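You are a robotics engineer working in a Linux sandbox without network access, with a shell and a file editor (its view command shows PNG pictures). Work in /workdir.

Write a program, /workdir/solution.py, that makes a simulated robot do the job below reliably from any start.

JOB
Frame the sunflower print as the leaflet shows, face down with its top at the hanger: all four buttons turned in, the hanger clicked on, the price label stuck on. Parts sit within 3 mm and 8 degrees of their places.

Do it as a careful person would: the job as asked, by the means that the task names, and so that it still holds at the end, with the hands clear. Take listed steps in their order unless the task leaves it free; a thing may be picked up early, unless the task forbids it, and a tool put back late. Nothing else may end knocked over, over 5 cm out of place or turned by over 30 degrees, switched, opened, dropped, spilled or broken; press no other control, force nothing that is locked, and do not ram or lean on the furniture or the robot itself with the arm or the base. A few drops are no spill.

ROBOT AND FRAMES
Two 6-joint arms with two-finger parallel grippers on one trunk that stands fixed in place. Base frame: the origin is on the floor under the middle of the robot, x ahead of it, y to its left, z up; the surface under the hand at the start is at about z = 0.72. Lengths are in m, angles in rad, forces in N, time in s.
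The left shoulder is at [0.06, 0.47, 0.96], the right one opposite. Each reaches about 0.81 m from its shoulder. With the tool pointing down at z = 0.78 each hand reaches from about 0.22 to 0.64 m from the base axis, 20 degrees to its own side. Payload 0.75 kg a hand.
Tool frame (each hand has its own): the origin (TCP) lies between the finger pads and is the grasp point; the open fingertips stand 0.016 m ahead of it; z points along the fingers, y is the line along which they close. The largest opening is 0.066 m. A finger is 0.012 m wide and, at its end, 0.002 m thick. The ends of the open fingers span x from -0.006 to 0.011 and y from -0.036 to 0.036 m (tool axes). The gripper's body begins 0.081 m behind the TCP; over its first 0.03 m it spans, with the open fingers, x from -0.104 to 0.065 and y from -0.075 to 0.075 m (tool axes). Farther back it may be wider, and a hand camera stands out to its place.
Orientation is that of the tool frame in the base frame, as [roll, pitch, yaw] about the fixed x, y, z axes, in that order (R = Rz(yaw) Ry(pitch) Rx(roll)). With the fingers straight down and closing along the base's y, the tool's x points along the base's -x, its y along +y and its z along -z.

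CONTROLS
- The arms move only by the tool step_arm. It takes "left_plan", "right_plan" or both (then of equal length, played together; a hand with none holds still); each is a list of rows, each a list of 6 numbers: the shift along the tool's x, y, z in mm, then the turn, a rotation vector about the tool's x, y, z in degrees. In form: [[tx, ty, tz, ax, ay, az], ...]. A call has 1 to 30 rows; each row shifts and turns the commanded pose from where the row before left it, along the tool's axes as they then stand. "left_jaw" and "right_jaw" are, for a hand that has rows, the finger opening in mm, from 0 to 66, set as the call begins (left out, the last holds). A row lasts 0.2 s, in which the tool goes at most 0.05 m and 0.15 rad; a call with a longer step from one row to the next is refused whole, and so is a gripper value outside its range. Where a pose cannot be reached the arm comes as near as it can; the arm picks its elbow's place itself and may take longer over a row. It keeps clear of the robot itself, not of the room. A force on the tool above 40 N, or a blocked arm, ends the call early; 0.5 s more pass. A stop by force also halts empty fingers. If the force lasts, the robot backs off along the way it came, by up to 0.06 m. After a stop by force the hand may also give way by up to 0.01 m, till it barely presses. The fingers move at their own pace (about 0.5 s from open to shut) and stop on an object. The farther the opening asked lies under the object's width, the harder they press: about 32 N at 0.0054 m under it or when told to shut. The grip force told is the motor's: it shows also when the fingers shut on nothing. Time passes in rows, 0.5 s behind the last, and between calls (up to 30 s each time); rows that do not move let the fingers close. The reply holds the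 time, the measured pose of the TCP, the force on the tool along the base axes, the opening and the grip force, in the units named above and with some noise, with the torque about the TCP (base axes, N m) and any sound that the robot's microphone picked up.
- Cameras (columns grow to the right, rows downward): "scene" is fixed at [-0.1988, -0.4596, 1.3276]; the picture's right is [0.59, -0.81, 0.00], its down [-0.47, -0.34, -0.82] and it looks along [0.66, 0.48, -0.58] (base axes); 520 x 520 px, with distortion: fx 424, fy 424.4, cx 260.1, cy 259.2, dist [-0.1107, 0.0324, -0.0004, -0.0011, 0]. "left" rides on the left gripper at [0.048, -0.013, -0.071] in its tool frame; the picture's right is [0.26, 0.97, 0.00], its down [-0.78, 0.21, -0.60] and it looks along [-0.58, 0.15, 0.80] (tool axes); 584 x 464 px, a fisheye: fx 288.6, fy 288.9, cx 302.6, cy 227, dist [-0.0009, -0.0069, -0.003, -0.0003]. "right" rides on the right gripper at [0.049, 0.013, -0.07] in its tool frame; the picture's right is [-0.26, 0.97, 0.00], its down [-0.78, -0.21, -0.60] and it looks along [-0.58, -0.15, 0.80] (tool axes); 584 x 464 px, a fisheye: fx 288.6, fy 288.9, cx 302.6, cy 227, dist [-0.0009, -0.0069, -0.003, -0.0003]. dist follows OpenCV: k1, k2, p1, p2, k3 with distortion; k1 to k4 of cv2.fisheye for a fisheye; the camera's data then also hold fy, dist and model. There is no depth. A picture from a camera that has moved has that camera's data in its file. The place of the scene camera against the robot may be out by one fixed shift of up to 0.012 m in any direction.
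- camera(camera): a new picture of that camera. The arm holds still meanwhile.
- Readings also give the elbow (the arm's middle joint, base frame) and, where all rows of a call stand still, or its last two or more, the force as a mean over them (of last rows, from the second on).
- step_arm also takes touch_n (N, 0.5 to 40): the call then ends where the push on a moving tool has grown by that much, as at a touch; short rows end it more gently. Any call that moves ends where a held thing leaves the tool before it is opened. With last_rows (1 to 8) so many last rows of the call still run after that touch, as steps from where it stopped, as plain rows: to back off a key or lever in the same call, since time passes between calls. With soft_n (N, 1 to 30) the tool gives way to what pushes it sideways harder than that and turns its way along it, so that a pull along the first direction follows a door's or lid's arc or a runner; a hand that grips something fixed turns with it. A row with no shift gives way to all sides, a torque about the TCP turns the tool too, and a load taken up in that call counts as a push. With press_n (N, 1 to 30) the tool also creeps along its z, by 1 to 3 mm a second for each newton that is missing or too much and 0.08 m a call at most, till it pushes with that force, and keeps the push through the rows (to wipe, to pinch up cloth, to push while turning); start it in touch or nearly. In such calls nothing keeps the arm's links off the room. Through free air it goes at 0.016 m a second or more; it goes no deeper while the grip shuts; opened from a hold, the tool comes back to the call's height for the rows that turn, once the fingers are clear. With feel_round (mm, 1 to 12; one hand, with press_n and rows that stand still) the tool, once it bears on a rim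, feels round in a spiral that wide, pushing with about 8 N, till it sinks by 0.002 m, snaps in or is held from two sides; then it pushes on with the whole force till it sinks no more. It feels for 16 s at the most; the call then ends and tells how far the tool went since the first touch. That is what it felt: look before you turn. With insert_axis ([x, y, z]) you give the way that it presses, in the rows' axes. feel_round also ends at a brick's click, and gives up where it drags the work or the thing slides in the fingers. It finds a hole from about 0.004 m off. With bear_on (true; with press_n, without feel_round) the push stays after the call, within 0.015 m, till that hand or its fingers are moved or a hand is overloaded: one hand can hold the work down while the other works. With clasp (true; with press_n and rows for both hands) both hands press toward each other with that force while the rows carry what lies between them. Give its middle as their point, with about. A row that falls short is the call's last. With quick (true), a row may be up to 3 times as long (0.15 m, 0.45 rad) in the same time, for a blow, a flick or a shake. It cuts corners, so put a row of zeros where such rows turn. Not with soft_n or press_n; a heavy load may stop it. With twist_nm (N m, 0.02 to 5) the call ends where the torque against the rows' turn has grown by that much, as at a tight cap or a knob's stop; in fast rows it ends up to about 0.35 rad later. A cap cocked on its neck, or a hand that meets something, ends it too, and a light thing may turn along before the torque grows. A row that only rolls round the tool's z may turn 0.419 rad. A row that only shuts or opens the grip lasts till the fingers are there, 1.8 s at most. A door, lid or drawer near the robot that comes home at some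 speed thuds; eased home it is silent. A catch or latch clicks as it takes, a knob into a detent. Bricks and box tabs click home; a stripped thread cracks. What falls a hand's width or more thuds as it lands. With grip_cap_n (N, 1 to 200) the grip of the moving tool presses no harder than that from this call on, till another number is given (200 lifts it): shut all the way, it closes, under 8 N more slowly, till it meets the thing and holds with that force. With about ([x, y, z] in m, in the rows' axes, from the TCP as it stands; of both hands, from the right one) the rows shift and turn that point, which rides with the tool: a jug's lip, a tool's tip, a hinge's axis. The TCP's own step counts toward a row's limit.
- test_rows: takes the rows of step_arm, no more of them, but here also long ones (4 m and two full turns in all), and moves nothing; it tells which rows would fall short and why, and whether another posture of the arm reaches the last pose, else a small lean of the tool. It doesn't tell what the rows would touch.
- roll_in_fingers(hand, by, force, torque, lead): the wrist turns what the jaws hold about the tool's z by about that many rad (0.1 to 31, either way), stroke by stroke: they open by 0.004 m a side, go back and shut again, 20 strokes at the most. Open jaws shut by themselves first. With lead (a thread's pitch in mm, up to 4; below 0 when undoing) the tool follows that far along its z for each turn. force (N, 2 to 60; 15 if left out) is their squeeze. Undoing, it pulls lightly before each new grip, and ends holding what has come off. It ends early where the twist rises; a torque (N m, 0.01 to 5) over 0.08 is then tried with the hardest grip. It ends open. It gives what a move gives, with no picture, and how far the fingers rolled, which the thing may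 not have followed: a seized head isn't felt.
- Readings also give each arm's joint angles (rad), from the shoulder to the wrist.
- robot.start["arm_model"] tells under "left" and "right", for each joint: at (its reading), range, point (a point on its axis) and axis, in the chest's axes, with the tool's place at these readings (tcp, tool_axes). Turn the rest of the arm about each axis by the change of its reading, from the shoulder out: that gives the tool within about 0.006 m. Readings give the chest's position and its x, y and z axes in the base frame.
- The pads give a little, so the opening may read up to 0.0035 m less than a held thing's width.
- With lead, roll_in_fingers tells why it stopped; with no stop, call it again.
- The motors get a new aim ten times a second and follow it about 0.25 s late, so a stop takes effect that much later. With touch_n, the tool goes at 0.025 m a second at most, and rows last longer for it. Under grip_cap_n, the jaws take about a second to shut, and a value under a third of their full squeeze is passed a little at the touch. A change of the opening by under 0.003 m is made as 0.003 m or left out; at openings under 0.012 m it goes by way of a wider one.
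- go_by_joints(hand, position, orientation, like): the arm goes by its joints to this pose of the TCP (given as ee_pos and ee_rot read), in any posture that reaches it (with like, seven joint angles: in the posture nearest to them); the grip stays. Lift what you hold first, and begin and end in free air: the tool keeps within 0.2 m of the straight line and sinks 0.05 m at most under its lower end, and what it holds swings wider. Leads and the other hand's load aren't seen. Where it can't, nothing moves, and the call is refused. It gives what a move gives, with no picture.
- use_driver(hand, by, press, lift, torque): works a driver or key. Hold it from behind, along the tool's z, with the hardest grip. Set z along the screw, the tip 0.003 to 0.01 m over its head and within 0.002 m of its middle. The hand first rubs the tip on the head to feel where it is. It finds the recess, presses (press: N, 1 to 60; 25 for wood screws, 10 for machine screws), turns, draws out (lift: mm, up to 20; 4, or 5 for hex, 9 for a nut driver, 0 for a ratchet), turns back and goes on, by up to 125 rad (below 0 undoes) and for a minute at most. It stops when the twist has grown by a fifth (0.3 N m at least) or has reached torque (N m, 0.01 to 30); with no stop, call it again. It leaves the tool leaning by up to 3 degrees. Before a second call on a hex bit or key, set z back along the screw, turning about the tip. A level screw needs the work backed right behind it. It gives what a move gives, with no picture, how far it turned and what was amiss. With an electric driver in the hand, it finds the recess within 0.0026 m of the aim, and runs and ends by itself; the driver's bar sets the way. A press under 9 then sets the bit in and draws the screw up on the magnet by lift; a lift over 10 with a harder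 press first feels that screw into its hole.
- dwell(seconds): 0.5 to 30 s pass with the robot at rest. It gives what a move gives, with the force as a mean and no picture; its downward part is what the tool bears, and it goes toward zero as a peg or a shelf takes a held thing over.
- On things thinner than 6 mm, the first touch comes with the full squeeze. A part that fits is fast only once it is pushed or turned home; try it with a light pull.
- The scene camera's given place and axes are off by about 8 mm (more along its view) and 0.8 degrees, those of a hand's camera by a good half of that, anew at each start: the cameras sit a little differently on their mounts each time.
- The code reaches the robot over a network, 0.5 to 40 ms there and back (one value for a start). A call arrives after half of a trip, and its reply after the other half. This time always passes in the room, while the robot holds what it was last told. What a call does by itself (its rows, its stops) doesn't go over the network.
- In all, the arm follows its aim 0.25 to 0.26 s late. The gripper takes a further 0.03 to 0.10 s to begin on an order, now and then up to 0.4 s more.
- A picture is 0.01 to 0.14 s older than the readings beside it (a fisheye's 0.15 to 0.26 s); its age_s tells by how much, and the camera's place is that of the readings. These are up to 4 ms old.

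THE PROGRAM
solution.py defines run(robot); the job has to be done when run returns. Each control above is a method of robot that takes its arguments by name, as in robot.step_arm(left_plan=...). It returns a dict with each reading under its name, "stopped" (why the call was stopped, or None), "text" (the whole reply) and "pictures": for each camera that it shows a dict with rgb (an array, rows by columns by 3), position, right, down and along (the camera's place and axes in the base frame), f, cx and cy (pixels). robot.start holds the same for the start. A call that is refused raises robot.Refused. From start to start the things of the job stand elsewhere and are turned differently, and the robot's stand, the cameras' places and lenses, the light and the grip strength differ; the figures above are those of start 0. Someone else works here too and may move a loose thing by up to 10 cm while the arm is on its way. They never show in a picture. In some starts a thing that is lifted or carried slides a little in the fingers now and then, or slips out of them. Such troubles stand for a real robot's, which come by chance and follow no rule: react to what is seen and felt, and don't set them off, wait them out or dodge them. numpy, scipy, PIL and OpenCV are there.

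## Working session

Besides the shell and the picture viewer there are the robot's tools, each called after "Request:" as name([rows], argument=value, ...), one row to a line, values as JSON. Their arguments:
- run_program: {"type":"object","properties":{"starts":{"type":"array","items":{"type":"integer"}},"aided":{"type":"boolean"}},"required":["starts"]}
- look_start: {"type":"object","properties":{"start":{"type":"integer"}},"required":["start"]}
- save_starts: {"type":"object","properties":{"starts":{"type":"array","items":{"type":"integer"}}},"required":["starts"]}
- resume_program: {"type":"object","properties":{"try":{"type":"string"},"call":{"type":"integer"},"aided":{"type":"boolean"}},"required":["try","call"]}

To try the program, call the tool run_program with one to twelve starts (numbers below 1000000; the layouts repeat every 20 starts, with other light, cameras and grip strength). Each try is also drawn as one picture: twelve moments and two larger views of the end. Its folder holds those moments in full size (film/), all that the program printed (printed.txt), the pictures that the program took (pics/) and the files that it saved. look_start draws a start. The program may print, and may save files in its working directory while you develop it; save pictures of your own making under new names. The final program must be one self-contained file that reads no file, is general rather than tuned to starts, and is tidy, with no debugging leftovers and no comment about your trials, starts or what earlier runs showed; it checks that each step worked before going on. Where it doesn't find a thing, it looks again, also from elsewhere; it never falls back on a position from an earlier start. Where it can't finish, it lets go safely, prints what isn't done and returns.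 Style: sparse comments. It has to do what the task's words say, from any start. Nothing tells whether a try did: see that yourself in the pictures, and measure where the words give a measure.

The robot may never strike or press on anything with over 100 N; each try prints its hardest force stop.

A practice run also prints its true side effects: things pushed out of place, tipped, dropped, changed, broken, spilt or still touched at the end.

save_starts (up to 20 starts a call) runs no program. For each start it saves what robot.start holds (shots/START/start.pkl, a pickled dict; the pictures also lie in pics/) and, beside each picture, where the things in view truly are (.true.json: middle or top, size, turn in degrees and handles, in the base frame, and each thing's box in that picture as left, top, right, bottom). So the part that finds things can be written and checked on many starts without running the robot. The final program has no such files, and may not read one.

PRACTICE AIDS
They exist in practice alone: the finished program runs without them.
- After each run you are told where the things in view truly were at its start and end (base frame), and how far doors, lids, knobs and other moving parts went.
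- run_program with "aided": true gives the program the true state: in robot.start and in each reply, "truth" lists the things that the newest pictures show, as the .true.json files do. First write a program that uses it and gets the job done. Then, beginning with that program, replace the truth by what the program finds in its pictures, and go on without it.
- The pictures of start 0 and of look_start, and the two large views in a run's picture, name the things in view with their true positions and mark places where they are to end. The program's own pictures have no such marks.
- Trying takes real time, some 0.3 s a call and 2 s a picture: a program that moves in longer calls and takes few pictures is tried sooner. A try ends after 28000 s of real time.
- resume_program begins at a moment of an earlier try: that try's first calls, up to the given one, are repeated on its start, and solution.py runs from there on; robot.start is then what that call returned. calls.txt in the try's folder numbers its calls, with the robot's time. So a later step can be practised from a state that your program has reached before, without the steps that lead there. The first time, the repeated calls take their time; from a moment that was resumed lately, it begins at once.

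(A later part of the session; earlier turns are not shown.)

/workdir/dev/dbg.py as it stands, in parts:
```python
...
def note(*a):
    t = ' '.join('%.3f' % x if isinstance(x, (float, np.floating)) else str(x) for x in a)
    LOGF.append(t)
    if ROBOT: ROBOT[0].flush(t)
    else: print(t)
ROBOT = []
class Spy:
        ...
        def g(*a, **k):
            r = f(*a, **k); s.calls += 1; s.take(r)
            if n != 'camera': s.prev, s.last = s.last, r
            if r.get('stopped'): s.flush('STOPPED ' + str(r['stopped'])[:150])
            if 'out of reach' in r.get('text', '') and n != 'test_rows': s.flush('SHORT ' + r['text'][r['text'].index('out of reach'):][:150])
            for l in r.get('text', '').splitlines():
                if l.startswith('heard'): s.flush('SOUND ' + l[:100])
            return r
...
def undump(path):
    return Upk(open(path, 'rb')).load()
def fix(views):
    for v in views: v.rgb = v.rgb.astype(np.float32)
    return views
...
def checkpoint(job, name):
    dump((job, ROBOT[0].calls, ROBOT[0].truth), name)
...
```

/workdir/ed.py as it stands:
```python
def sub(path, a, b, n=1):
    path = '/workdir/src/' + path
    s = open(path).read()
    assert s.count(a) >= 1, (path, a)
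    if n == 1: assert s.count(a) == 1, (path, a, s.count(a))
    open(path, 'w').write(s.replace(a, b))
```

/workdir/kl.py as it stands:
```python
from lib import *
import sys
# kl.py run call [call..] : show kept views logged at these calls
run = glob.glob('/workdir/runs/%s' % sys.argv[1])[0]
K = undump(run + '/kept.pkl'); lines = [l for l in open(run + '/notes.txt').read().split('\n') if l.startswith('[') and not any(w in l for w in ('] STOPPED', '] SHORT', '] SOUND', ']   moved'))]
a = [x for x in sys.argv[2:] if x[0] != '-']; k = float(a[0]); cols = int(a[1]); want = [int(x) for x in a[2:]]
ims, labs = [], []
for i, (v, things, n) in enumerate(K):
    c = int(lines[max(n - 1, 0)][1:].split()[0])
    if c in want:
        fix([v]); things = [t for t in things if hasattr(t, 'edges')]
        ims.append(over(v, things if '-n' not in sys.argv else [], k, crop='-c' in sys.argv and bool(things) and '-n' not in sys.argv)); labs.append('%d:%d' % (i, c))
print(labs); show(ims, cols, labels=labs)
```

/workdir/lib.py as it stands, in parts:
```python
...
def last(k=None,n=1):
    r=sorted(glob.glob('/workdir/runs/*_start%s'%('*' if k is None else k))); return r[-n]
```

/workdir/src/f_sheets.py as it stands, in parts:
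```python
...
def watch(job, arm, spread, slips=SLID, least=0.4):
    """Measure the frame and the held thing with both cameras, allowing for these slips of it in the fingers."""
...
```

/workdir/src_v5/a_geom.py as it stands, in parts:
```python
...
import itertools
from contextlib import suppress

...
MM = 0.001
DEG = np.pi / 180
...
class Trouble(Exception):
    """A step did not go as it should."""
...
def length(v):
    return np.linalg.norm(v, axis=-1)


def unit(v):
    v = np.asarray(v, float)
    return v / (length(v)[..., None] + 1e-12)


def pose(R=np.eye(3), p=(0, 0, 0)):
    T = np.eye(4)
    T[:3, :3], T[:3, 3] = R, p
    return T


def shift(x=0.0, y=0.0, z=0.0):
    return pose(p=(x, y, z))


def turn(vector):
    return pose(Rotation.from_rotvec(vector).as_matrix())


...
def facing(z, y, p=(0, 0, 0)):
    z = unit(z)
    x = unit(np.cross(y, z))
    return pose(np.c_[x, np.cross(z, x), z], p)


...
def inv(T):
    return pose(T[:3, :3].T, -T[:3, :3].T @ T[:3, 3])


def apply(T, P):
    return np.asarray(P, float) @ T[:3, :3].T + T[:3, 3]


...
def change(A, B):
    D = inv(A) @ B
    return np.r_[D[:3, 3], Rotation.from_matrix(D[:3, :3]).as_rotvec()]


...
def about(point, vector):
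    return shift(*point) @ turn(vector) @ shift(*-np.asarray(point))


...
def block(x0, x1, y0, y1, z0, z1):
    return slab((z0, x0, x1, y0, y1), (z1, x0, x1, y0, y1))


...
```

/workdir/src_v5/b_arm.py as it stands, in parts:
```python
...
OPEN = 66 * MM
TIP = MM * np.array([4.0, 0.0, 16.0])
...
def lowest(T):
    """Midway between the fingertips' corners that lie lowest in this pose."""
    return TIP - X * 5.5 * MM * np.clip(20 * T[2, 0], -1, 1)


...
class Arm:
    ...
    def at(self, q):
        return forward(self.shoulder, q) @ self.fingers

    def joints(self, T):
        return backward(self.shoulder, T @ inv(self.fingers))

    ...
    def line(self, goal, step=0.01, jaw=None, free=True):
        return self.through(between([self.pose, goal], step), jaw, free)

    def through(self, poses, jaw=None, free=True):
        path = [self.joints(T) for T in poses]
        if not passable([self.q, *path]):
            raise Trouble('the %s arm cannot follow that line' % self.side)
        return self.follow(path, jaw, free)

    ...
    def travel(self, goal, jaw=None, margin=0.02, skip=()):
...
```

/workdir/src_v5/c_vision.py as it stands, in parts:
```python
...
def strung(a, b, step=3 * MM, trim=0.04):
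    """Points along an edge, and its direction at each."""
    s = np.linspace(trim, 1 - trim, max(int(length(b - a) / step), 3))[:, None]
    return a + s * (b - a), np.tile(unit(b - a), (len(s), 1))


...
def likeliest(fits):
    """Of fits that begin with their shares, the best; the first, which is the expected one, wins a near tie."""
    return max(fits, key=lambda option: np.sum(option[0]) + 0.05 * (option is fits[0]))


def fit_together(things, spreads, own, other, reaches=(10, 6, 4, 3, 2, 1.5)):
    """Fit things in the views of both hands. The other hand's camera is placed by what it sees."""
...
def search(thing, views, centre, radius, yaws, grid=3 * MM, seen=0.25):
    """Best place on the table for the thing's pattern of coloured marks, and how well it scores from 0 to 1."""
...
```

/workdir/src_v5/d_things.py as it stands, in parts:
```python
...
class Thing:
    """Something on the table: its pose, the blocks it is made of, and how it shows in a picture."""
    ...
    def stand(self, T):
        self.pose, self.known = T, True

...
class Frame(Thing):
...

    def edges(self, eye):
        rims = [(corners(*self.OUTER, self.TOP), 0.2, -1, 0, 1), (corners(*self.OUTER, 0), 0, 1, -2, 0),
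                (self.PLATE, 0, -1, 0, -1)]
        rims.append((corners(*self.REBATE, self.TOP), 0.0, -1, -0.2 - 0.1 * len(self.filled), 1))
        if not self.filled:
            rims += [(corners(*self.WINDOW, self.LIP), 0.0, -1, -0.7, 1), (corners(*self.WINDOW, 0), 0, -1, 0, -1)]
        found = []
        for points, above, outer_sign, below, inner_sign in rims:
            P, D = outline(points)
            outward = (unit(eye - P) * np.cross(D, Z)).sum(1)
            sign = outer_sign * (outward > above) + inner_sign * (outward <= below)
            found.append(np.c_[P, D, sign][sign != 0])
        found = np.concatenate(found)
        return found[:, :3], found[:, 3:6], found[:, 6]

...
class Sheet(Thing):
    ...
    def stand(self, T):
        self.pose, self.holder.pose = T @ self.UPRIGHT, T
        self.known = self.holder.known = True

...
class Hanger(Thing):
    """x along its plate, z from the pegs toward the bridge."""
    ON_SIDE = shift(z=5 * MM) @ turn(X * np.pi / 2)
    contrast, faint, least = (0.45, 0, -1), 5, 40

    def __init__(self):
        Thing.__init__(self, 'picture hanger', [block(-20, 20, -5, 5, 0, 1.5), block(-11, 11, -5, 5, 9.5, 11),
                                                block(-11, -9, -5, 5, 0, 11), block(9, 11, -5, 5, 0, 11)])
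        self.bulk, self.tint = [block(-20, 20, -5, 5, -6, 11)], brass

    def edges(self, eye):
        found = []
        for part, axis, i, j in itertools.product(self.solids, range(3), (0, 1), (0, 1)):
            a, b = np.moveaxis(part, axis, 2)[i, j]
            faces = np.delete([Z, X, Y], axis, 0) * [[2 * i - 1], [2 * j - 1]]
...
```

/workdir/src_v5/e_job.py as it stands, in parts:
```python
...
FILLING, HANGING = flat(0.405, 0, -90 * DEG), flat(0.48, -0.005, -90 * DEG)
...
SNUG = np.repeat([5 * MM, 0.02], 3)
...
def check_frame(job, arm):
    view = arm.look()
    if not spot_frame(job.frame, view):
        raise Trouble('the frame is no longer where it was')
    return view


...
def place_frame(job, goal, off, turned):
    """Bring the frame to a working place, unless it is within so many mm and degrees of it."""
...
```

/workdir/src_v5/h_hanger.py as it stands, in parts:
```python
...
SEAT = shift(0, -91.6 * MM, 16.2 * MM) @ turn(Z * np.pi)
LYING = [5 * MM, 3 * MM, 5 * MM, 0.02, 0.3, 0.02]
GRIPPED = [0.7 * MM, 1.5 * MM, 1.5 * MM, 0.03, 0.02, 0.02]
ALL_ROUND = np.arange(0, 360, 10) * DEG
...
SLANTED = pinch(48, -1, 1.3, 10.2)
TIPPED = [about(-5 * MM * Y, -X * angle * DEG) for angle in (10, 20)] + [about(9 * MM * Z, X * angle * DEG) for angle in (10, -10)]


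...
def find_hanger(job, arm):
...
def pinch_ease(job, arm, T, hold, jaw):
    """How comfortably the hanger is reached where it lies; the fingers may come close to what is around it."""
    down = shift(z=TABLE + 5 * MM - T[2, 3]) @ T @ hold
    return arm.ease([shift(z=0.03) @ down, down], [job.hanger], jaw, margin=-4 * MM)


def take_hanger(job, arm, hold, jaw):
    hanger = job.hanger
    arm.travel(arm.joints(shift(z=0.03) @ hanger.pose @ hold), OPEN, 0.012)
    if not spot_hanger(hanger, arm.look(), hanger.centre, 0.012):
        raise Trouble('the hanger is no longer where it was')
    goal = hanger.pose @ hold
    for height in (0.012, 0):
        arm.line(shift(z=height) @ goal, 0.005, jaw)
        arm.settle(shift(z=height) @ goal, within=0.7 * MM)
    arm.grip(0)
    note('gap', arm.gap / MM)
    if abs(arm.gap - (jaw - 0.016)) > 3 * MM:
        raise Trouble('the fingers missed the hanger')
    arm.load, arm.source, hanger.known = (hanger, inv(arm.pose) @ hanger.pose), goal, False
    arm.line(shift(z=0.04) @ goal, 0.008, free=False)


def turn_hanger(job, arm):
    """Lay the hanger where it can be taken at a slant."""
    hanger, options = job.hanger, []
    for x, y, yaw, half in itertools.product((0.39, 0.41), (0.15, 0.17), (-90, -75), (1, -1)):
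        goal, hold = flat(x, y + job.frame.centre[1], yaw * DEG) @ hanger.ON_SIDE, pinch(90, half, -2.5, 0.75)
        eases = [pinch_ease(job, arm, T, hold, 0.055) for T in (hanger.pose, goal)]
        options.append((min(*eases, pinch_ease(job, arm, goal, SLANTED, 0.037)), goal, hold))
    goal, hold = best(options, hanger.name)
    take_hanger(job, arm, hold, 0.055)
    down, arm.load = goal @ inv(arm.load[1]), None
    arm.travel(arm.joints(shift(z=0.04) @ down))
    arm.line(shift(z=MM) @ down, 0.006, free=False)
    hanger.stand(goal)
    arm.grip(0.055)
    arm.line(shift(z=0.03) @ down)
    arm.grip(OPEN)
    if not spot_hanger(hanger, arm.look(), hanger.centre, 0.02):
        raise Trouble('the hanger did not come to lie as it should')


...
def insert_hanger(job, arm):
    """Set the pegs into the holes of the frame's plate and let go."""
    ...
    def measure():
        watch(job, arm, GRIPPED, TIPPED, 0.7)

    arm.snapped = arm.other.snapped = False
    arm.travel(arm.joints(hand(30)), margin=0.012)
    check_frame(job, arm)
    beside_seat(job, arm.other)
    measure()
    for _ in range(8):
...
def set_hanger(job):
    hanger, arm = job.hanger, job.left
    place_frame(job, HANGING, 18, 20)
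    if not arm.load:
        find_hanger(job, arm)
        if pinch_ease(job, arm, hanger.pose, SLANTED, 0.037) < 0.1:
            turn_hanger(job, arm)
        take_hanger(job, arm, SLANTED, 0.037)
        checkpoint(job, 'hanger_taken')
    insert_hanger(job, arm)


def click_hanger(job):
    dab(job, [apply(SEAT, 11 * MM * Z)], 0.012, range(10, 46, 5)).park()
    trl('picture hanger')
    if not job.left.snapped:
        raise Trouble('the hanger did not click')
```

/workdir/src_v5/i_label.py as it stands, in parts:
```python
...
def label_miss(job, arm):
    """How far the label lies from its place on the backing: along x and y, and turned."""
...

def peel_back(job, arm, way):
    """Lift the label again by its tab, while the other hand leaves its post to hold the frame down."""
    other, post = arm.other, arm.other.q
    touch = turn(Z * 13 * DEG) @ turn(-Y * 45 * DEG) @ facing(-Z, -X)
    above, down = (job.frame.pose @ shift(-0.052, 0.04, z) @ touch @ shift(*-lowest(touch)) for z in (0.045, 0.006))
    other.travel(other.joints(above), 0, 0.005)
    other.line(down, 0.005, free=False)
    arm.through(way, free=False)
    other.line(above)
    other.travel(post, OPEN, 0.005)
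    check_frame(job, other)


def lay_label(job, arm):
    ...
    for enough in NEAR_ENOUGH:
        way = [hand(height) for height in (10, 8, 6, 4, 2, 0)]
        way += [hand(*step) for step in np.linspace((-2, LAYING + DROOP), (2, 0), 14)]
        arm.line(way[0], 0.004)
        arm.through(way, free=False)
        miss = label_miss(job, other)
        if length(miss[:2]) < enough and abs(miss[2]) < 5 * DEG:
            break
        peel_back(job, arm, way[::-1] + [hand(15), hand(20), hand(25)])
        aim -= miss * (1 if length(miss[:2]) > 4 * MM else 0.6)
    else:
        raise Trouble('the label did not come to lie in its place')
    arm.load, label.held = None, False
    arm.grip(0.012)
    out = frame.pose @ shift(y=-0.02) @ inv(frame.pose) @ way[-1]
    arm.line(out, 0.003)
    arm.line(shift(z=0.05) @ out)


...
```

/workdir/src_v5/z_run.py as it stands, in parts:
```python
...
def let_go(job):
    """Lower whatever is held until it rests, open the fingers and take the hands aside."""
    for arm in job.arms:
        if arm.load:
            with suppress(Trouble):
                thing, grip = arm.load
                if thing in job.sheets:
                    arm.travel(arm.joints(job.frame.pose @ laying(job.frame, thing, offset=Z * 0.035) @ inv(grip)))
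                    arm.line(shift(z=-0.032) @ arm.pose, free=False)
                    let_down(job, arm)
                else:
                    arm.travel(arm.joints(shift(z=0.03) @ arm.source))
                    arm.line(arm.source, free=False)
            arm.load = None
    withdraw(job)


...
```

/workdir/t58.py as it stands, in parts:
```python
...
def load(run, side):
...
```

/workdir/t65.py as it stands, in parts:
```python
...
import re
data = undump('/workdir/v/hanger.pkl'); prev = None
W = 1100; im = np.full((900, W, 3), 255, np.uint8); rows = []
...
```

View /workdir/v/a.png

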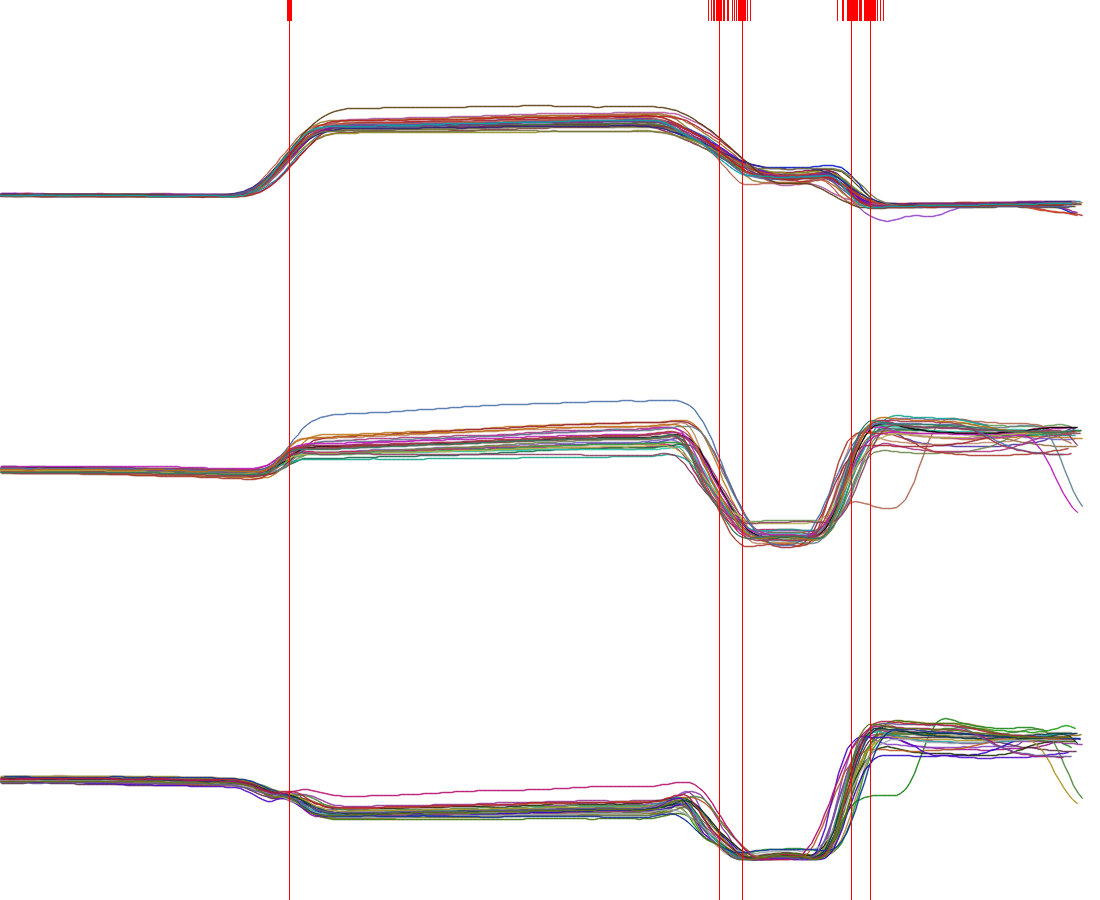

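```bash
cd /workdir && python - <<'E'
from ed import sub
sub('d_things.py', """    contrast, faint, least = (0.45, 0, -1), 5, 40

    def __init__(self):
        Thing.__init__(self, 'picture hanger',""", """    ACROSS = MM * np.array([[(-9, -5, 11), (9, -5, 11)], [(9, 5, 11), (-9, 5, 11)], [(9, 4.55, 0), (-9, 4.55, 0)]])
    faint, least = 5, 40

    def __init__(self):
        Thing.__init__(self, 'picture hanger',""")
sub('d_things.py', """    def edges(self, eye):
        found = []
        for part, axis, i, j in""", """    def in_hand(self, eye):
        \"\"\"Seen from the hand that holds it, its lit top stands out from the shadow under the bridge.\"\"\"
        return self.pose[2, 2] > 0.6 and eye[1] > 0 and np.hypot(4 * eye[0], length(eye)) < 0.14

    def shade(self, eye):
        return (0, 0.7, -1) if self.in_hand(eye) else (0.45, 0, -1)

    def edges(self, eye):
        if self.in_hand(eye):
            P, D = (np.concatenate(part) for part in zip(*(strung(*line, MM) for line in self.ACROSS)))
            return P, D, np.ones(len(P))
        found = []
        for part, axis, i, j in""")
E
cat > t66.py <<'E'
from lib import *
import re, sys
data = undump('/workdir/v/hanger.pkl')
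def centred(grip):
    z = unit(grip[:3, 2] * (1, 0, 1)); x = Y * np.sign(grip[1, 0])
    return pose(np.c_[x, np.cross(z, x), z], grip[:3, 3] * (1, 0, 1))
SP = [0.2 * MM, 1.5 * MM, 1.5 * MM, 0.1, 0.005, 0.005]
TIPPED = [about(9 * MM * Z, X * angle * DEG) @ shift(y=y * MM) for angle in (0, -12, -24, 12) for y in (0, -2.5, 2.5)][1:]
prev = None
for name, txt, own, other, (frame, h) in data:
    if name != prev:
        job = undump('/workdir/runs/%s/hanger_taken.pkl' % name)[0]; arm = job.left; g0 = arm.load[1]; grip = centred(g0)
        print('\n', name, (change(g0, grip) / MM).round(1), end=' ')
    prev = name
    hand = arm.at(own.raw + arm.offset)
    if own.gap > 0.03: continue
    fix([own, other]); fits = []
    for slip in (np.eye(4), *TIPPED):
        f = copy.copy(frame); g = copy.copy(h); o = copy.copy(other); g.pose = hand @ grip @ slip
        fits.append((fit_together([f, g], [SNUG, SP], own, o), f.pose, g.pose))
    shares, F, G = likeliest(fits); rel = change(F @ SEAT, G) / MM; old = change(frame.pose @ SEAT, h.pose) / MM
    grip = centred(inv(hand) @ G)
    m = re.search(r'hanger \[(.*?)\] (\S+) (\d+)', txt[-1]) if 'true in' in txt[-1] else None
    print('| %.2f (%.1f %.1f %.1f) %d/%s' % (shares[1], *(rel - old)[:3], rel[3] * MM / DEG, m and m[3]), end=' ')
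E
python t66.py | cut -c1-330
```

```text
 073_start140 [-1.6  0.   0.   0.   1.1 -5.1] | 1.00 (-0.4 0.2 -0.0) -1/0 | 0.97 (-0.3 0.6 -0.4) 3/3 | 0.99 (-0.1 0.4 -0.3) 3/5 | 0.96 (-0.0 0.2 -0.1) 0/2 
 073_start141 [-0.1 -0.   0.  -0.   0.6  0.5] | 0.93 (0.6 0.2 -0.1) -1/0 | 0.94 (0.2 0.3 -0.2) 1/4 | 0.89 (0.0 0.3 -0.3) 3/6 | 0.97 (0.3 0.6 -0.7) 3/5 
 073_start146 [-0.2 -0.   0.  -0.   4.4  2.1] | 0.97 (-0.8 -0.0 0.1) -3/0 | 0.90 (-0.5 0.2 -0.0) 0/4 | 0.96 (-0.4 -0.0 0.1) 1/6 | 0.88 (-0.3 0.1 -0.2) 1/5 
 073_start147 [ -4.6   0.1   0.    0.    1.1 -21.1] | 1.00 (-2.3 -0.0 0.2) -3/1 | 0.99 (-1.2 0.1 0.1) 0/3 | 0.96 (-0.8 0.3 -0.1) 2/4 | 0.99 (-0.5 0.2 -0.3) 3/5 | 0.96 (-0.5 0.3 -0.3) 3/5 | 0.95 (-0.5 0.1 -0.2) 2/6 | 0.93 (-0.5 0.1 -0.1) 2/5 
 073_start151 [ 0.3  0.   0.   0.  -1.2  1.9] | 0.93 (0.6 0.4 -0.3) -1/1 | 0.90 (0.6 0.4 -0.5) 4/6 | 0.89 (0.7 0.3 -0.5) 4/7 | 0.92 (0.6 0.6 -0.9) 2/4 
 073_start153 [ 1.7  0.   0.   0.  -9.   6.8] | 1.00 (1.6 0.5 -0.4) -1/1 | 0.96 (0.9 0.1 -0.3) 5/7 | 0.99 (1.1 0.2 -0.5) -5/4 | 0.99 (1.5 0.5 -0.9) -4/8 | 0.97 (1.0 0.4 -0.4) -1/2 | 0.92 (1.4 0.5 -0.9) 6/6 | 0.93 (1.3 0.4 -0.9) 4/4 
 073_start156 [-0.7 -0.  -0.   0.  -0.5  0.2] | 1.00 (-0.9 0.1 0.1) -1/1 | 0.99 (-0.7 0.1 0.1) 0/3 | 0.97 (-0.2 0.2 -0.1) 2/5 | 0.97 (-0.3 -0.3 0.3) -3/1 
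 073_start157 [ 0.1 -0.   0.  -0.  -6.7 -6.5] | 0.98 (0.5 0.2 -0.1) -3/1 | 0.99 (-0.0 -0.1 0.2) 3/6 | 0.99 (0.6 0.4 -0.4) -3/1 | 0.99 (0.3 0.1 -0.3) -1/0 | 0.96 (0.0 -0.2 0.0) -3/1 | 1.00 (0.2 0.1 -0.2) -2/1 | 1.00 (-0.0 -0.3 0.1) -4/0 
 073_start159 [ 0.4  0.  -0.  -0.   3.4  0.9] | 0.97 (-0.1 0.1 -0.1) -2/0 | 0.94 (0.1 0.5 -0.3) 2/3 | 0.92 (0.2 0.4 -0.4) 4/6 | 0.93 (0.1 0.4 -0.5) 2/3 
 076_start162 [-0.3  0.   0.   0.   0.4 -2.8] | 1.00 (-0.7 0.1 0.1) -1/1 | 0.92 (-0.5 0.3 -0.2) 1/3 | 0.99 (-0.2 0.2 -0.2) 2/5 | 0.95 (-0.3 -0.0 -0.1) 0/3 
 076_start163 [ 0.7  0.  -0.  -0.   5.5  5.5] | 0.98 (1.0 0.3 -0.2) -1/1 | 0.99 (0.9 0.3 -0.3) 1/3 | 0.99 (0.9 0.4 -0.5) 4/5 | 1.00 (0.9 0.3 -0.5) 3/4 
 076_start164 [ 0.3 -0.  -0.   0.   6.2 -1. ] | 0.99 (-0.0 0.1 -0.2) -2/0 | 0.99 (0.1 -0.0 -0.0) -1/4 | 0.99 (0.0 -0.0 -0.1) 0/5 | 1.00 (-0.2 -0.1 0.0) -1/3 | 0.92 (-0.1 -0.0 0.1) 0/4 | 0.93 (-0.1 -0.2 0.0) -1/4 | 0.89 (0.3 -0.1 0.1) 0/4 
 076_start165 [ 0.1  0.   0.   0.  -1.2  5.2] | 0.96 (-0.0 0.1 -0.1) -2/2 | 0.91 (-0.2 0.1 -0.2) 0/3 | 0.95 (0.2 -0.0 0.1) 0/5 | 0.99 (-0.0 0.1 -0.3) 1/5 
 076_start168 [-0.1 -0.   0.  -0.   1.9  1.3] | 0.97 (0.1 0.2 -0.2) 0/0 | 1.00 (0.3 0.4 -0.3) 1/3 | 0.95 (0.3 0.2 -0.2) 2/5 | 0.96 (-0.0 0.1 -0.1) 1/4 
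 076_start169 [-0.3  0.   0.   0.   0.8 -1.7] | 0.98 (0.1 0.0 -0.0) -3/1 | 0.94 (0.2 0.2 -0.2) 1/4 | 0.98 (-0.1 0.2 -0.2) 2/5 | 0.90 (0.0 0.3 -0.3) 3/5 
 076_start174 [-0.1 -0.  -0.   0.  -0.3  2.1] | 0.95 (0.2 0.2 -0.2) -1/0 | 0.92 (0.2 0.3 -0.3) 1/3 | 0.94 (0.5 0.1 -0.2) 1/4 | 0.92 (0.2 0.1 -0.2) 0/3 
 076_start175 [ 0.   0.   0.   0.  -3.6  3.1] | 0.97 (0.1 0.0 -0.0) -1/1 | 0.98 (0.1 0.2 -0.2) 0/3 | 0.93 (-0.2 0.1 -0.1) 1/5 | 0.93 (0.1 0.2 -0.2) 1/3 
 076_start178 [ 0.5 -0.   0.  -0.  -6.1 -3.2] | 1.00 (0.4 0.1 -0.0) -2/1 | 0.97 (0.2 0.2 -0.2) 0/3 | 1.00 (0.3 0.2 -0.2) 2/5 | 0.96 (0.4 0.2 -0.2) 1/4 
 077_start172 [ -2.9   0.1  -0.   -0.   -0.3 -24.4] | 0.99 (-1.0 0.1 0.1) -1/None | 0.96 (-0.7 0.4 0.0) 1/None | 0.98 (-0.1 0.3 -0.3) 3/None | 0.99 (-0.4 0.2 -0.2) 2/None 
 077_start181 [ 0.3  0.  -0.  -0.   1.8  0.7] | 0.97 (0.9 0.2 -0.3) -1/None | 0.95 (0.5 0.6 -0.6) 3/None | 0.97 (0.3 0.4 -0.5) 5/None | 0.99 (0.1 0.4 -0.5) 2/None 
 077_start186 [ 0.3 -0.   0.  -0.  -1.8 -2.3] | 0.98 (-0.3 0.1 -0.0) -2/None | 0.98 (-0.2 0.2 -0.1) 0/None | 0.94 (0.2 0.2 -0.3) 2/None | 0.97 (0.1 0.1 -0.3) 2/None 
 077_start187 [-0.2  0.  -0.  -0.  -1.4 -4.1] | 0.99 (-0.1 0.1 -0.0) -1/None | 0.94 (-0.0 0.3 -0.1) 1/None | 0.92 (0.3 0.3 -0.3) 3/None | 1.00 (-0.4 -0.4 0.4) -2/None 
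 077_start191 [ 0.2  0.   0.   0.  -1.4  3.7] | 0.98 (0.3 0.2 -0.2) 0/None | 0.99 (0.4 0.2 -0.2) 2/None | 0.99 (0.3 0.3 -0.2) 2/None | 0.98 (0.4 0.4 -0.5) 3/None | 0.99 (0.3 0.3 -0.3) 2/None | 0.94 (0.4 0.3 -0.4) 3/None | 0.88 (0.4 0.3 -0.5) 2/None 
 077_start193 [ 1.7  0.   0.   0.  -3.8  2.2] | 0.96 (0.7 0.1 -0.2) -3/None | 0.98 (0.4 0.1 -0.1) -2/None | 0.96 (0.4 0.0 -0.2) 0/None | 0.97 (0.2 0.0 -0.1) 0/None 
 077_start196 [-0.2 -0.   0.  -0.   7.1  5.3] | 0.96 (0.4 0.4 -0.2) 0/None | 0.93 (0.2 0.5 -0.4) 2/None | 0.93 (0.3 0.3 -0.5) 3/None | 0.95 (0.2 0.3 -0.4) 3/None 
 077_start197 [ 1.8  0.   0.   0.  -0.6  3.5] | 0.99 (0.4 0.2 -0.2) -2/None | 0.98 (0.4 0.3 -0.3) 0/None | 0.96 (0.6 0.5 -0.7) 6/None | 0.95 (-0.0 -0.4 0.4) -4/None 
 077_start199 [-0.   0.  -0.  -0.  -0.9 -0.1] | 0.92 (0.1 0.3 -0.2) -1/None | 0.92 (0.3 0.4 -0.2) 2/None | 0.90 (0.3 0.6 -0.6) 5/None | 0.96 (0.3 0.8 -0.3) 20/None | 0.98 (-0.3 1.0 0.7) 31/None | 0.99 (-0.1 1.1 -0.9) 29/None | 0.99 (-0.6 0.9 0.0) 29/None | 0.62 (-0.5 1.4 -1.4) 27/None 
```

```bash
cd /workdir && python - <<'E'
from ed import sub
sub('d_things.py', "[(9, 4.55, 0), (-9, 4.55, 0)]", "[(9, 4.2, 0), (-9, 4.2, 0)]")
sub('h_hanger.py', "GRIPPED = [0.7 * MM, 1.5 * MM, 1.5 * MM, 0.03, 0.02, 0.02]", "GRIPPED = [0.2 * MM, 1.5 * MM, 1.5 * MM, 0.1, 0.005, 0.005]")
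sub('h_hanger.py', """TIPPED = [about(-5 * MM * Y, -X * angle * DEG) for angle in (10, 20)] + [about(9 * MM * Z, X * angle * DEG) for angle in (10, -10)]
""", """TIPPED = [about(9 * MM * Z, X * angle * DEG) @ shift(y=y * MM) for angle in (0, -12, -24, 12) for y in (0, -2.5, 2.5)][1:]


def centred(grip):
    \"\"\"The nearest pose in the hand that lies squarely between the pads.\"\"\"
    x, z = Y * np.sign(grip[1, 0]), unit(grip[:3, 2] * (1, 0, 1))
    return facing(z, np.cross(z, x), grip[:3, 3] * (1, 0, 1))
""")
sub('h_hanger.py', """    arm.load, arm.source, hanger.known = (hanger, inv(arm.pose) @ hanger.pose), goal, False
    arm.line(shift(z=0.04) @ goal, 0.008, free=False)
""", """    arm.load, hanger.home, hanger.known = (hanger, centred(inv(arm.pose) @ hanger.pose)), hanger.pose, False
    arm.line(shift(z=0.04) @ goal, 0.008, free=False)


def lay_hanger(job, arm, goal):
    down = goal @ inv(arm.load[1])
    arm.travel(arm.joints(shift(z=0.035) @ down), margin=0.012)
    arm.line(shift(z=MM) @ down, 0.006, free=False)
    arm.load = None
    job.hanger.stand(goal)
    arm.grip(arm.gap + 0.016)
    arm.line(shift(z=0.03) @ down)
    arm.grip(OPEN)
""")
sub('h_hanger.py', """    down, arm.load = goal @ inv(arm.load[1]), None
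    arm.travel(arm.joints(shift(z=0.04) @ down))
    arm.line(shift(z=MM) @ down, 0.006, free=False)
    hanger.stand(goal)
    arm.grip(0.055)
    arm.line(shift(z=0.03) @ down)
    arm.grip(OPEN)
    if not spot""", """    lay_hanger(job, arm, goal)
    if not spot""")
sub('h_hanger.py', """        watch(job, arm, GRIPPED, TIPPED, 0.7)
""", """        watch(job, arm, GRIPPED, TIPPED, 0.7)
        arm.load = (hanger, centred(arm.load[1]))
        slipped = change(SLANTED @ shift(*TIP), inv(arm.load[1]) @ shift(*TIP))
        note('slipped', (slipped / MM).round(1))
        if length(slipped[:3]) > 5 * MM or length(slipped[3:]) > 15 * DEG:
            raise Trouble('the hanger has slid in the fingers')
""")
sub('h_hanger.py', """    place_frame(job, HANGING, 18, 20)
    if not arm.load:
        find_hanger(job, arm)
        if pinch_ease(job, arm, hanger.pose, SLANTED, 0.037) < 0.1:
            turn_hanger(job, arm)
        take_hanger(job, arm, SLANTED, 0.037)
        checkpoint(job, 'hanger_taken')
    insert_hanger(job, arm)
""", """    place_frame(job, HANGING, 18, 20)
    try:
        if not arm.load:
            find_hanger(job, arm)
            if pinch_ease(job, arm, hanger.pose, SLANTED, 0.037) < 0.1:
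                turn_hanger(job, arm)
            take_hanger(job, arm, SLANTED, 0.037)
            checkpoint(job, 'hanger_taken')
        insert_hanger(job, arm)
    finally:
        if arm.load:
            arm.line(shift(z=0.02) @ arm.pose, free=False)
            lay_hanger(job, arm, hanger.home)
""")
sub('d_things.py', "self.bulk, self.tint = [block(-20, 20, -5, 5, -6, 11)], brass", "self.bulk, self.tint, self.home = [block(-20, 20, -5, 5, -6, 11)], brass, None")
sub('z_run.py', """                else:
                    arm.travel(arm.joints(shift(z=0.03) @ arm.source))""", """                elif thing is job.hanger:
                    lay_hanger(job, arm, thing.home)
                else:
                    arm.travel(arm.joints(shift(z=0.03) @ arm.source))""")
E
grep -v "settle\|best\|option" runs/077_start196/notes.txt | grep -A60 "dumped step19" | cut -c1-200;  grep -v "settle\|best\|option" runs/077_start197/notes.txt | grep -A30 "dumped step19" | cut -c1-200
```

```text
[390 814s] dumped step19
[392 818s] label 0.843 1.000 [ 0.2959 -0.3464  0.7953] -66.458
[392 818s]   truth price label None
[392 818s] scoop 76.000
[394 822s] label 0.883 1.000 [ 0.2967 -0.3468  0.7948] -66.415
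[394 822s]   truth price label None
[394 822s] beside [-0.4419 -0.4464 -0.4547 -0.4585]
[403 835s] flat 0.737 [ 0.0649 -0.3037  0.71    6.0281  0.718  -3.9697]
[403 835s]   truth price label None
[411 847s] label gap 0.000
[411 847s]   truth price label None
[411 847s] dumped label_taken
[416 863s] watch [0.85 0.48] [   0.9   -1.3    0.7   48.1   -8.4 -107.8] at [-0.3 16.4 74.2] frame [480.7  -0.7 720.1] -89.692
[417 863s] frame 0.888 [0.75, 0.75] [481.6842  -0.352  719.8685] -89.567
[420 871s] frame 0.940 [0.78, 0.78] [481.7165  -0.4585 719.9754] -89.568
[420 871s] label miss 1.000 [-1.3941  1.4707] 3.637
[426 892s] frame 0.903 [0.78, 0.77] [482.1214  -1.0624 720.081 ] -89.742
[429 899s] frame 0.935 [0.76, 0.76] [482.0692  -1.1904 720.0907] -89.778
[429 899s] label miss 1.000 [0.8025 2.3301] 1.567
[435 921s] frame 0.899 [0.78, 0.78] [480.9946  -0.6161 719.9561] -89.943
[438 928s] frame 0.925 [0.77, 0.77] [482.5026  -1.5138 720.4092] -89.901
[438 928s] label miss 1.000 [-0.5638 -0.3925] 0.584
[441 934s] dumped step20
[444 946s] frame 0.836 [0.61, 0.61] [479.8776  -2.7244 721.6791] -89.556
[452 956s] dab [-3.1, -5.5, 17.6] [ 12.4117  -4.373  -10.9623] True
[461 968s] dab [2.0, 1.1, 18.3] [ 12.1582  -2.0631 -10.7445] True
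[470 979s] dab [3.0, 2.4, 19.4] [ 11.1181  -1.7876 -11.3249] True
[479 990s] dab [2.0, -1.2, 19.2] [ 11.2455  -1.5437 -10.6758] True
[488 1001s] dab [11.1, 14.0, 19.3] [ 10.3182  -1.4408 -10.8551] True
[497 1012s] dab [9.2, 12.1, 23.9] [ 10.9301  -1.3693 -10.4534] True
[502 1028s] frame 0.628 [0.48, 0.66] [441.7311  -5.1594 719.5571] -84.601
[502 1028s] label miss 0.235 [-25.7685   9.6954] 0.504
[502 1028s] TROUBLE press_label the label does not lie on the backing 
[508 1049s] frame 0.924 [0.98, 0.98] [441.7166  -5.4014 721.3925] -85.235
[513 1069s] frame 0.937 [0.61, 0.61] [441.8115  -5.1593 721.2763] -85.100
[521 1078s] dab [0.9, 1.2, 18.4] [ 2.7308 -1.4083 -3.3057] True
[530 1089s] dab [2.5, 3.0, 18.4] [ 1.5018 -1.7883 -3.7663] True
[539 1100s] dab [2.2, 2.1, 18.5] [ 1.5968 -1.3478 -4.3425] True
[548 1110s] dab [4.6, 8.2, 18.1] [ 2.6195 -2.135  -4.9166] True
[557 1121s] dab [9.6, 14.6, 15.8] [ 1.0925 -0.5891 -3.7151] True
[564 1129s] dab [9.4, 15.6, 14.5] [ 1.2488 -0.1205 -3.7297] True
[569 1145s] frame 0.463 [0.2, 0.51] [410.7384 -21.812  721.7453] -80.382
[569 1145s] TROUBLE press_label the frame is no longer where it was 
[575 1162s] frame 0.797 [0.07, 0.93] [385.6674 -26.031  720.7861] -80.414
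[581 1180s] frame 0.913 [0.62, 0.62] [385.5882 -25.5144 720.7585] -80.632
[589 1190s] dab [11.2, 13.8, 16.1] [ 1.3001  0.8274 -5.3322] True
[598 1201s] dab [-4.4, -5.8, 13.1] [ 2.6388 -1.7992 -6.3797] True
[604 1209s] dab [7.1, 9.5, 17.3] [ 0.2494  1.2389 -4.7722] True
[610 1216s] STOPPED stopped in row 3 (right hand): the force on the tool passed its limit at 40 N (the readings are from after the stop); the commanded pose is now the me
[612 1218s] dab [5.0, 6.9, -2.3] [ 2.0648  1.9471 -4.9587] True
[621 1229s] dab [4.9, 6.4, 17.4] [ 1.3622  1.4848 -5.2164] True
[630 1239s] dab [3.8, 1.9, 14.6] [-0.3325  1.5889 -3.6382] True
[635 1253s] frame 0.919 [0.89, 0.89] [373.9137 -28.3736 719.959 ] -83.812
[635 1253s] label miss 0.295 [ -7.2097 -16.001 ] -16.272
[635 1253s] TROUBLE press_label the label does not lie on the backing 
[641 1274s] frame 0.930 [0.93, 0.93] [373.5387 -28.9959 721.6803] -83.766
[646 1294s] frame 0.937 [0.56, 0.56] [374.1125 -28.2868 720.8013] -83.643
[651 1301s] dab [-1.9, -4.0, 14.8] [-0.6638 -0.5909 -3.0981] True
[656 1308s] dab [9.0, 10.5, 15.3] [-0.2628 -0.7923 -3.1078] True
[663 1317s] dab [2.5, 2.1, 14.4] [ 0.2385 -1.2055 -3.318 ] True
[672 1327s] dab [6.6, 11.5, 16.1] [ 0.5121 -0.8261 -3.2185] True
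[432 880s] dumped step19
[434 883s] label 0.813 1.000 [ 0.2526 -0.3314  0.796 ] -90.242
[434 883s]   truth price label None
[434 883s] scoop 78.000
[436 888s] label 0.781 1.000 [ 0.2528 -0.3303  0.7959] -90.279
[436 888s]   truth price label None
[436 888s] beside [-0.4647 -0.4707 -0.4502 -0.4447]
[437 890s] SHORT out of reach, approached as far as the arm can: row 5 (row 5: the arm would meet the robot's body; short by 0.004 m and 0.0 rad)
right joints allow a 
[448 903s] flat 0.582 [ 0.0366 -0.4815  0.4778  5.6299 -2.914  -4.9225]
[448 903s]   truth price label None
[456 916s] label gap 0.200
[456 916s]   truth price label None
[456 916s] dumped label_taken
[461 932s] watch [0.97 1.  ] [  2.5  -4.7   0.3  36.9   1.9 -36.1] at [-6.1  6.8 79.7] frame [481.9  -6.5 720.2] -90.022
[462 932s] frame 0.876 [0.78, 0.78] [481.1677  -4.8846 720.232 ] -89.957
[465 939s] frame 0.957 [0.74, 0.74] [481.066   -4.7839 721.0428] -89.940
[465 939s] label miss 1.000 [-3.2015 -2.8808] 0.308
[471 961s] frame 0.899 [0.76, 0.76] [481.1498  -4.435  719.4653] -89.903
[474 968s] frame 0.949 [0.71, 0.72] [481.4009  -4.8846 720.2053] -89.957
[474 968s] label miss 1.000 [1.3052 1.3913] -0.182
[477 974s] dumped step20
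[480 987s] frame 0.937 [0.62, 0.62] [479.7313  -5.4344 719.5826] -89.976
[484 994s] dab [11.1, 14.8, 15.6] [ 1.983  -1.0773 -2.8414] True
[493 1004s] dab [12.0, 15.0, 13.8] [ 2.0486 -0.4039 -2.5902] True
[502 1015s] dab [4.0, 1.6, 13.4] [ 1.5396 -1.9665 -4.1105] True
[511 1026s] dab [10.3, 12.9, 15.9] [ 4.5161 -1.5866 -4.4956] True
[519 1036s] dab [1.2, 2.2, 16.2] [ 5.4319 -1.2231 -2.6158] True
[528 1047s] dab [5.2, 10.9, 16.1] [ 0.8987 -0.1729 -2.2599] True
[533 1063s] frame 0.908 [0.93, 0.93] [480.4125  -6.2572 719.3229] -89.692
[533 1063s] label miss 1.000 [1.5226 3.1414] -0.610
```

```bash
cd /workdir && grep "best\|settle" runs/077_start196/notes.txt | awk -F'[[ ]' '$2>=441 && $2<=503' | cut -c1-80 | head -12; rm -f v/a.png; python kl.py 077_start196 1 3 438 444 502 513
```

```text
[441 934s] best spot to press 0.072
[449 952s] settle 7.762
[458 963s] settle 7.231
[467 974s] settle 6.341
[476 985s] settle 6.507
[485 996s] settle 6.247
[494 1008s] settle 6.050
['89:438', '90:438', '91:444', '92:502', '93:502', '95:513']
```

View /workdir/v/a.png

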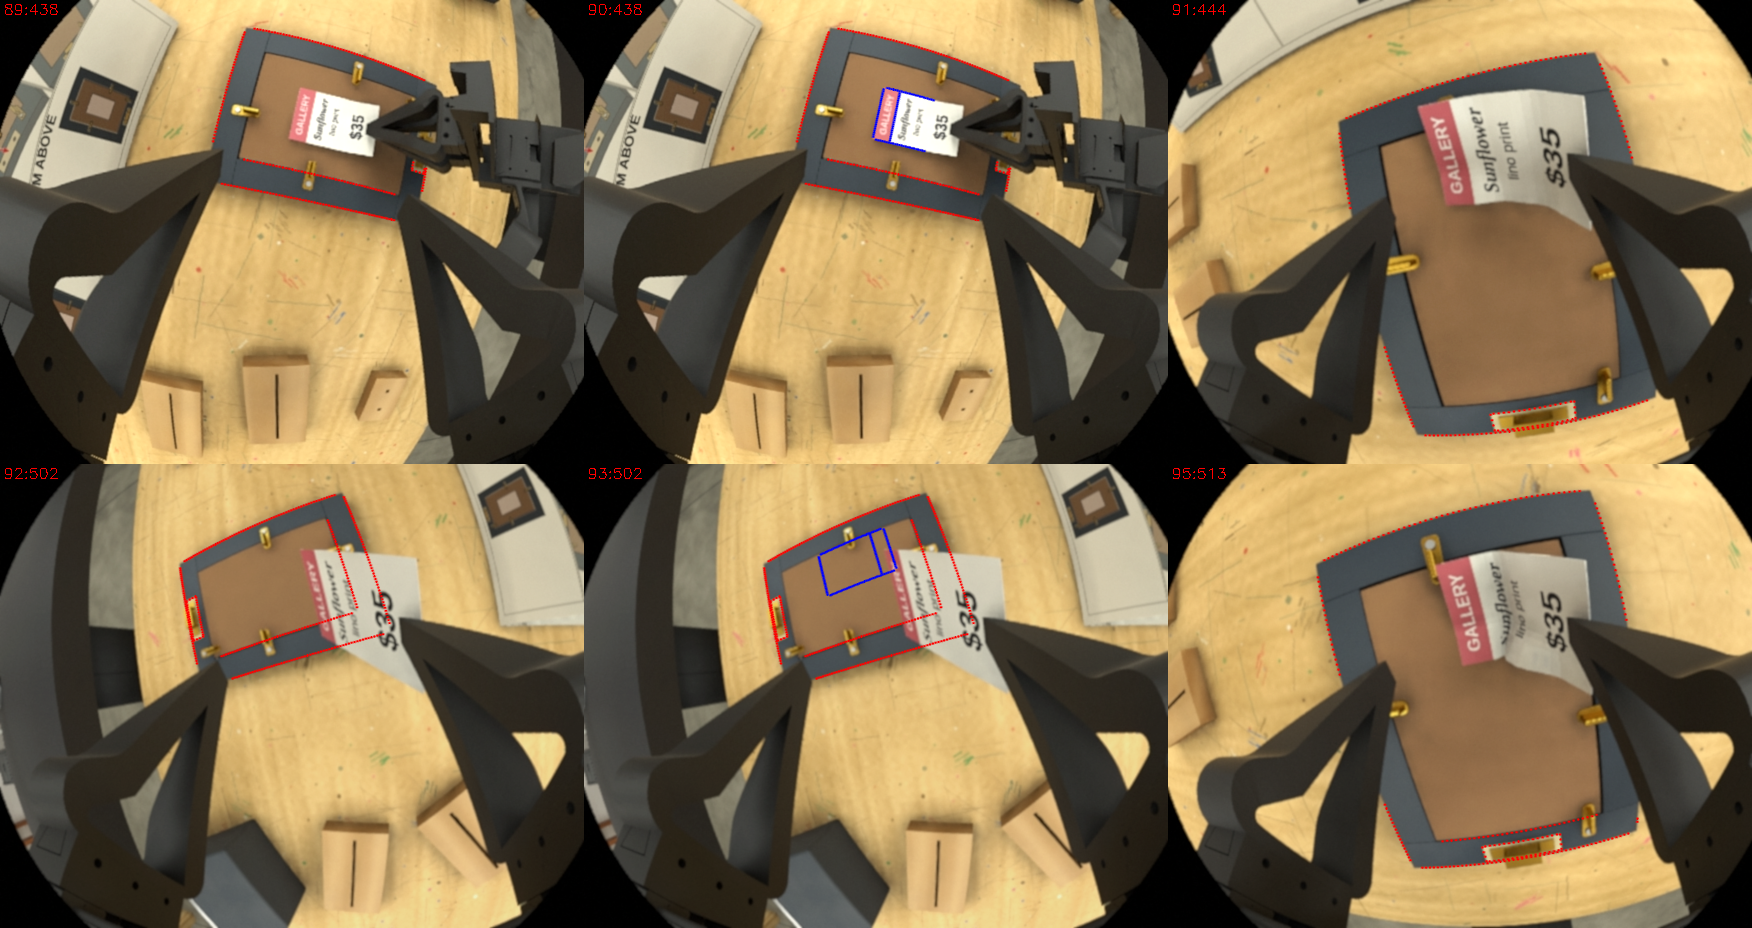

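```bash
cd /workdir && for R in runs/07[3-7]_start*; do [ -f $R/label_taken.pkl ] || continue; echo "${R##*/}: $(grep -A400 'dumped label_taken' $R/notes.txt | sed '/dumped step21/q' | grep -E 'label miss|step20|in frame price|TROUBLE' | head -12 | python3 -c "
import sys,re
out=[]
for l in sys.stdin:
    if 'TROUBLE' in l: out.append('TROUBLE'); continue
    if 'step20' in l: out.append('||'); continue
    g=re.findall(r'\[([^\]]*)\]',l); c=[float(x) for x in g[1].split()]
    out.append(('(%.1f %.1f)' if 'miss' in l else 'T<%.0f %.0f>')%tuple(c[:2]))
print(' '.join(out))")"; done | cut -c1-200; grep -h "best spot" runs/07[67]*/notes.txt | awk '{print $NF}' | tr '\n' ' '
```

```text
073_start140: T<2 14> (0.3 1.3) T<-0 5> || (0.5 0.8) T<-0 1>
073_start141: T<6 19> (4.5 4.0) T<5 8> (-2.0 -2.5) T<-2 1> (-2.2 -3.4) T<-3 0> (-1.1 1.8) T<-1 5> || (-0.5 2.2) T<-1 2>
073_start146: T<-5 16> (0.3 -1.5) T<-1 3> || (-0.0 -1.6) T<0 -1>
073_start147: T<-1 12> (0.1 0.3) T<0 4> || (0.8 1.1) T<1 1>
073_start151: T<-3 15> (1.3 0.2) T<2 4> || (2.2 0.3) T<3 0>
073_start153: T<-1 14> (0.9 0.5) T<-0 4> || (1.4 1.0) T<1 1>
073_start156: T<-1 13> (0.3 1.0) T<0 4> || (1.2 0.2) T<1 1>
073_start157: T<1 13> (0.3 -0.7) T<-1 3> || (0.7 0.3) T<0 0>
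073_start159: T<1 16> (0.0 0.9) T<-1 5> || (0.4 1.6) T<0 2>
076_start162: T<-5 11> (-0.4 -2.1) T<-0 1> (-0.5 0.2) T<-0 4> || (-0.2 0.2) T<-0 1>
076_start163: T<-0 15> (0.6 1.3) T<1 5> || (1.5 0.8) T<1 1>
076_start164: T<-1 13> (1.0 -1.2) T<0 3> || (1.1 0.0) T<1 1>
076_start165: T<-4 10> (1.1 -1.3) T<1 2> || (0.5 -1.3) T<1 -1>
076_start168: T<-2 12> (0.3 -0.6) T<0 3> || (0.7 -0.7) T<0 0>
076_start169: T<-1 14> (0.8 -0.8) T<1 3> || (1.0 -0.3) T<1 0>
076_start174: T<-2 13> (0.1 -0.2) T<0 3> || (0.2 0.3) T<0 1>
076_start175: T<2 13> (-1.4 -1.5) T<-2 2> (0.4 -1.1) T<1 3> || (0.6 -0.1) T<1 0>
076_start178: T<-2 14> (-0.3 -0.0) T<-1 4> || (0.5 1.0) T<1 1>
077_start172: (-0.6 0.3) || (0.0 0.4)
077_start181: (0.3 -1.7) || (0.8 -1.1)
077_start186: (0.0 -1.8) || (-0.1 -1.3)
077_start187: (-1.6 -1.9) (-0.2 -1.0) || (0.5 -0.7)
077_start191: (-1.4 -0.2) || (-0.7 -0.3)
077_start193: (2.2 0.7) (-0.9 0.4) || (-1.0 0.4)
077_start196: (-1.4 1.5) (0.8 2.3) (-0.6 -0.4) || (-25.8 9.7) TROUBLE TROUBLE (-7.2 -16.0) TROUBLE (9.7 -11.9) TROUBLE
077_start197: (-3.2 -2.9) (1.3 1.4) || (1.5 3.1) TROUBLE (1.5 2.6) TROUBLE (1.6 3.2) TROUBLE (2.2 2.8) TROUBLE
0.460 0.113 0.438 0.079 0.411 0.067 0.444 0.084 0.447 0.080 0.453 0.085 0.432 0.078 0.462 0.083 0.454 0.082 0.447 0.083 0.445 0.085 0.435 0.081 0.440 0.084 0.447 0.087 0.439 0.072 0.419 0.072 0.169 0.328 0.395 0.442 0.076 0.078 0.075 0.078 
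```

```bash
cd /workdir && python - <<'E'
from ed import sub
sub('i_label.py', """def peel_back(job, arm, way):
    \"\"\"Lift the label again by its tab, while the other hand leaves its post to hold the frame down.\"\"\"
    other, post = arm.other, arm.other.q
    touch = turn(Z * 13 * DEG) @ turn(-Y * 45 * DEG) @ facing(-Z, -X)
    above, down = (job.frame.pose @ shift(-0.052, 0.04, z) @ touch @ shift(*-lowest(touch)) for z in (0.045, 0.006))
    other.travel(other.joints(above), 0, 0.005)
    other.line(down, 0.005, free=False)
    arm.through(way, free=False)
    other.line(above)
    other.travel(post, OPEN, 0.005)
    check_frame(job, other)
""", """@contextmanager
def holding_down(job, arm, x, y):
    \"\"\"The watching hand leaves its post for a while, to press on a spot of the frame.\"\"\"
    post, touch = arm.q, turn(Z * 13 * DEG) @ turn(-Y * 45 * DEG) @ facing(-Z, -X)
    above, down = (job.frame.pose @ shift(x, y, z) @ touch @ shift(*-lowest(touch)) for z in (0.045, 0.007))
    arm.travel(arm.joints(above), 0, 0.005)
    arm.line(down, 0.004, free=False)
    note('holding', ROBOT[0].last[arm.side + '_ft_force'], apply(inv(job.frame.pose) @ arm.pose, TIP) / MM)
    yield
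    arm.line(above, 0.005, free=False)
    arm.travel(post, OPEN, 0.005)
""")
sub('i_label.py', """        peel_back(job, arm, way[::-1] + [hand(15), hand(20), hand(25)])
""", """        with holding_down(job, other, -0.052, 0.04):
            arm.through(way[::-1] + [hand(15), hand(20), hand(25)], free=False)
        check_frame(job, other)
""")
sub('i_label.py', """    arm.load, label.held = None, False
    arm.grip(0.012)
    out = frame.pose @ shift(y=-0.02) @ inv(frame.pose) @ way[-1]
    arm.line(out, 0.003)
    arm.line(shift(z=0.05) @ out)
""", """    with holding_down(job, other, 0, 0.022):
        arm.load, label.held = None, False
        arm.grip(0.012)
        out = frame.pose @ shift(y=-0.03) @ inv(frame.pose) @ way[-1]
        arm.line(out, 0.003)
        arm.line(shift(z=0.05) @ out)
    label_miss(job, other)
""")
sub('a_geom.py', "from contextlib import suppress", "from contextlib import contextmanager, suppress")
E
./from.sh 077_start196 label_taken 20 22
```

```text
[411 847s] dumped label_taken
```

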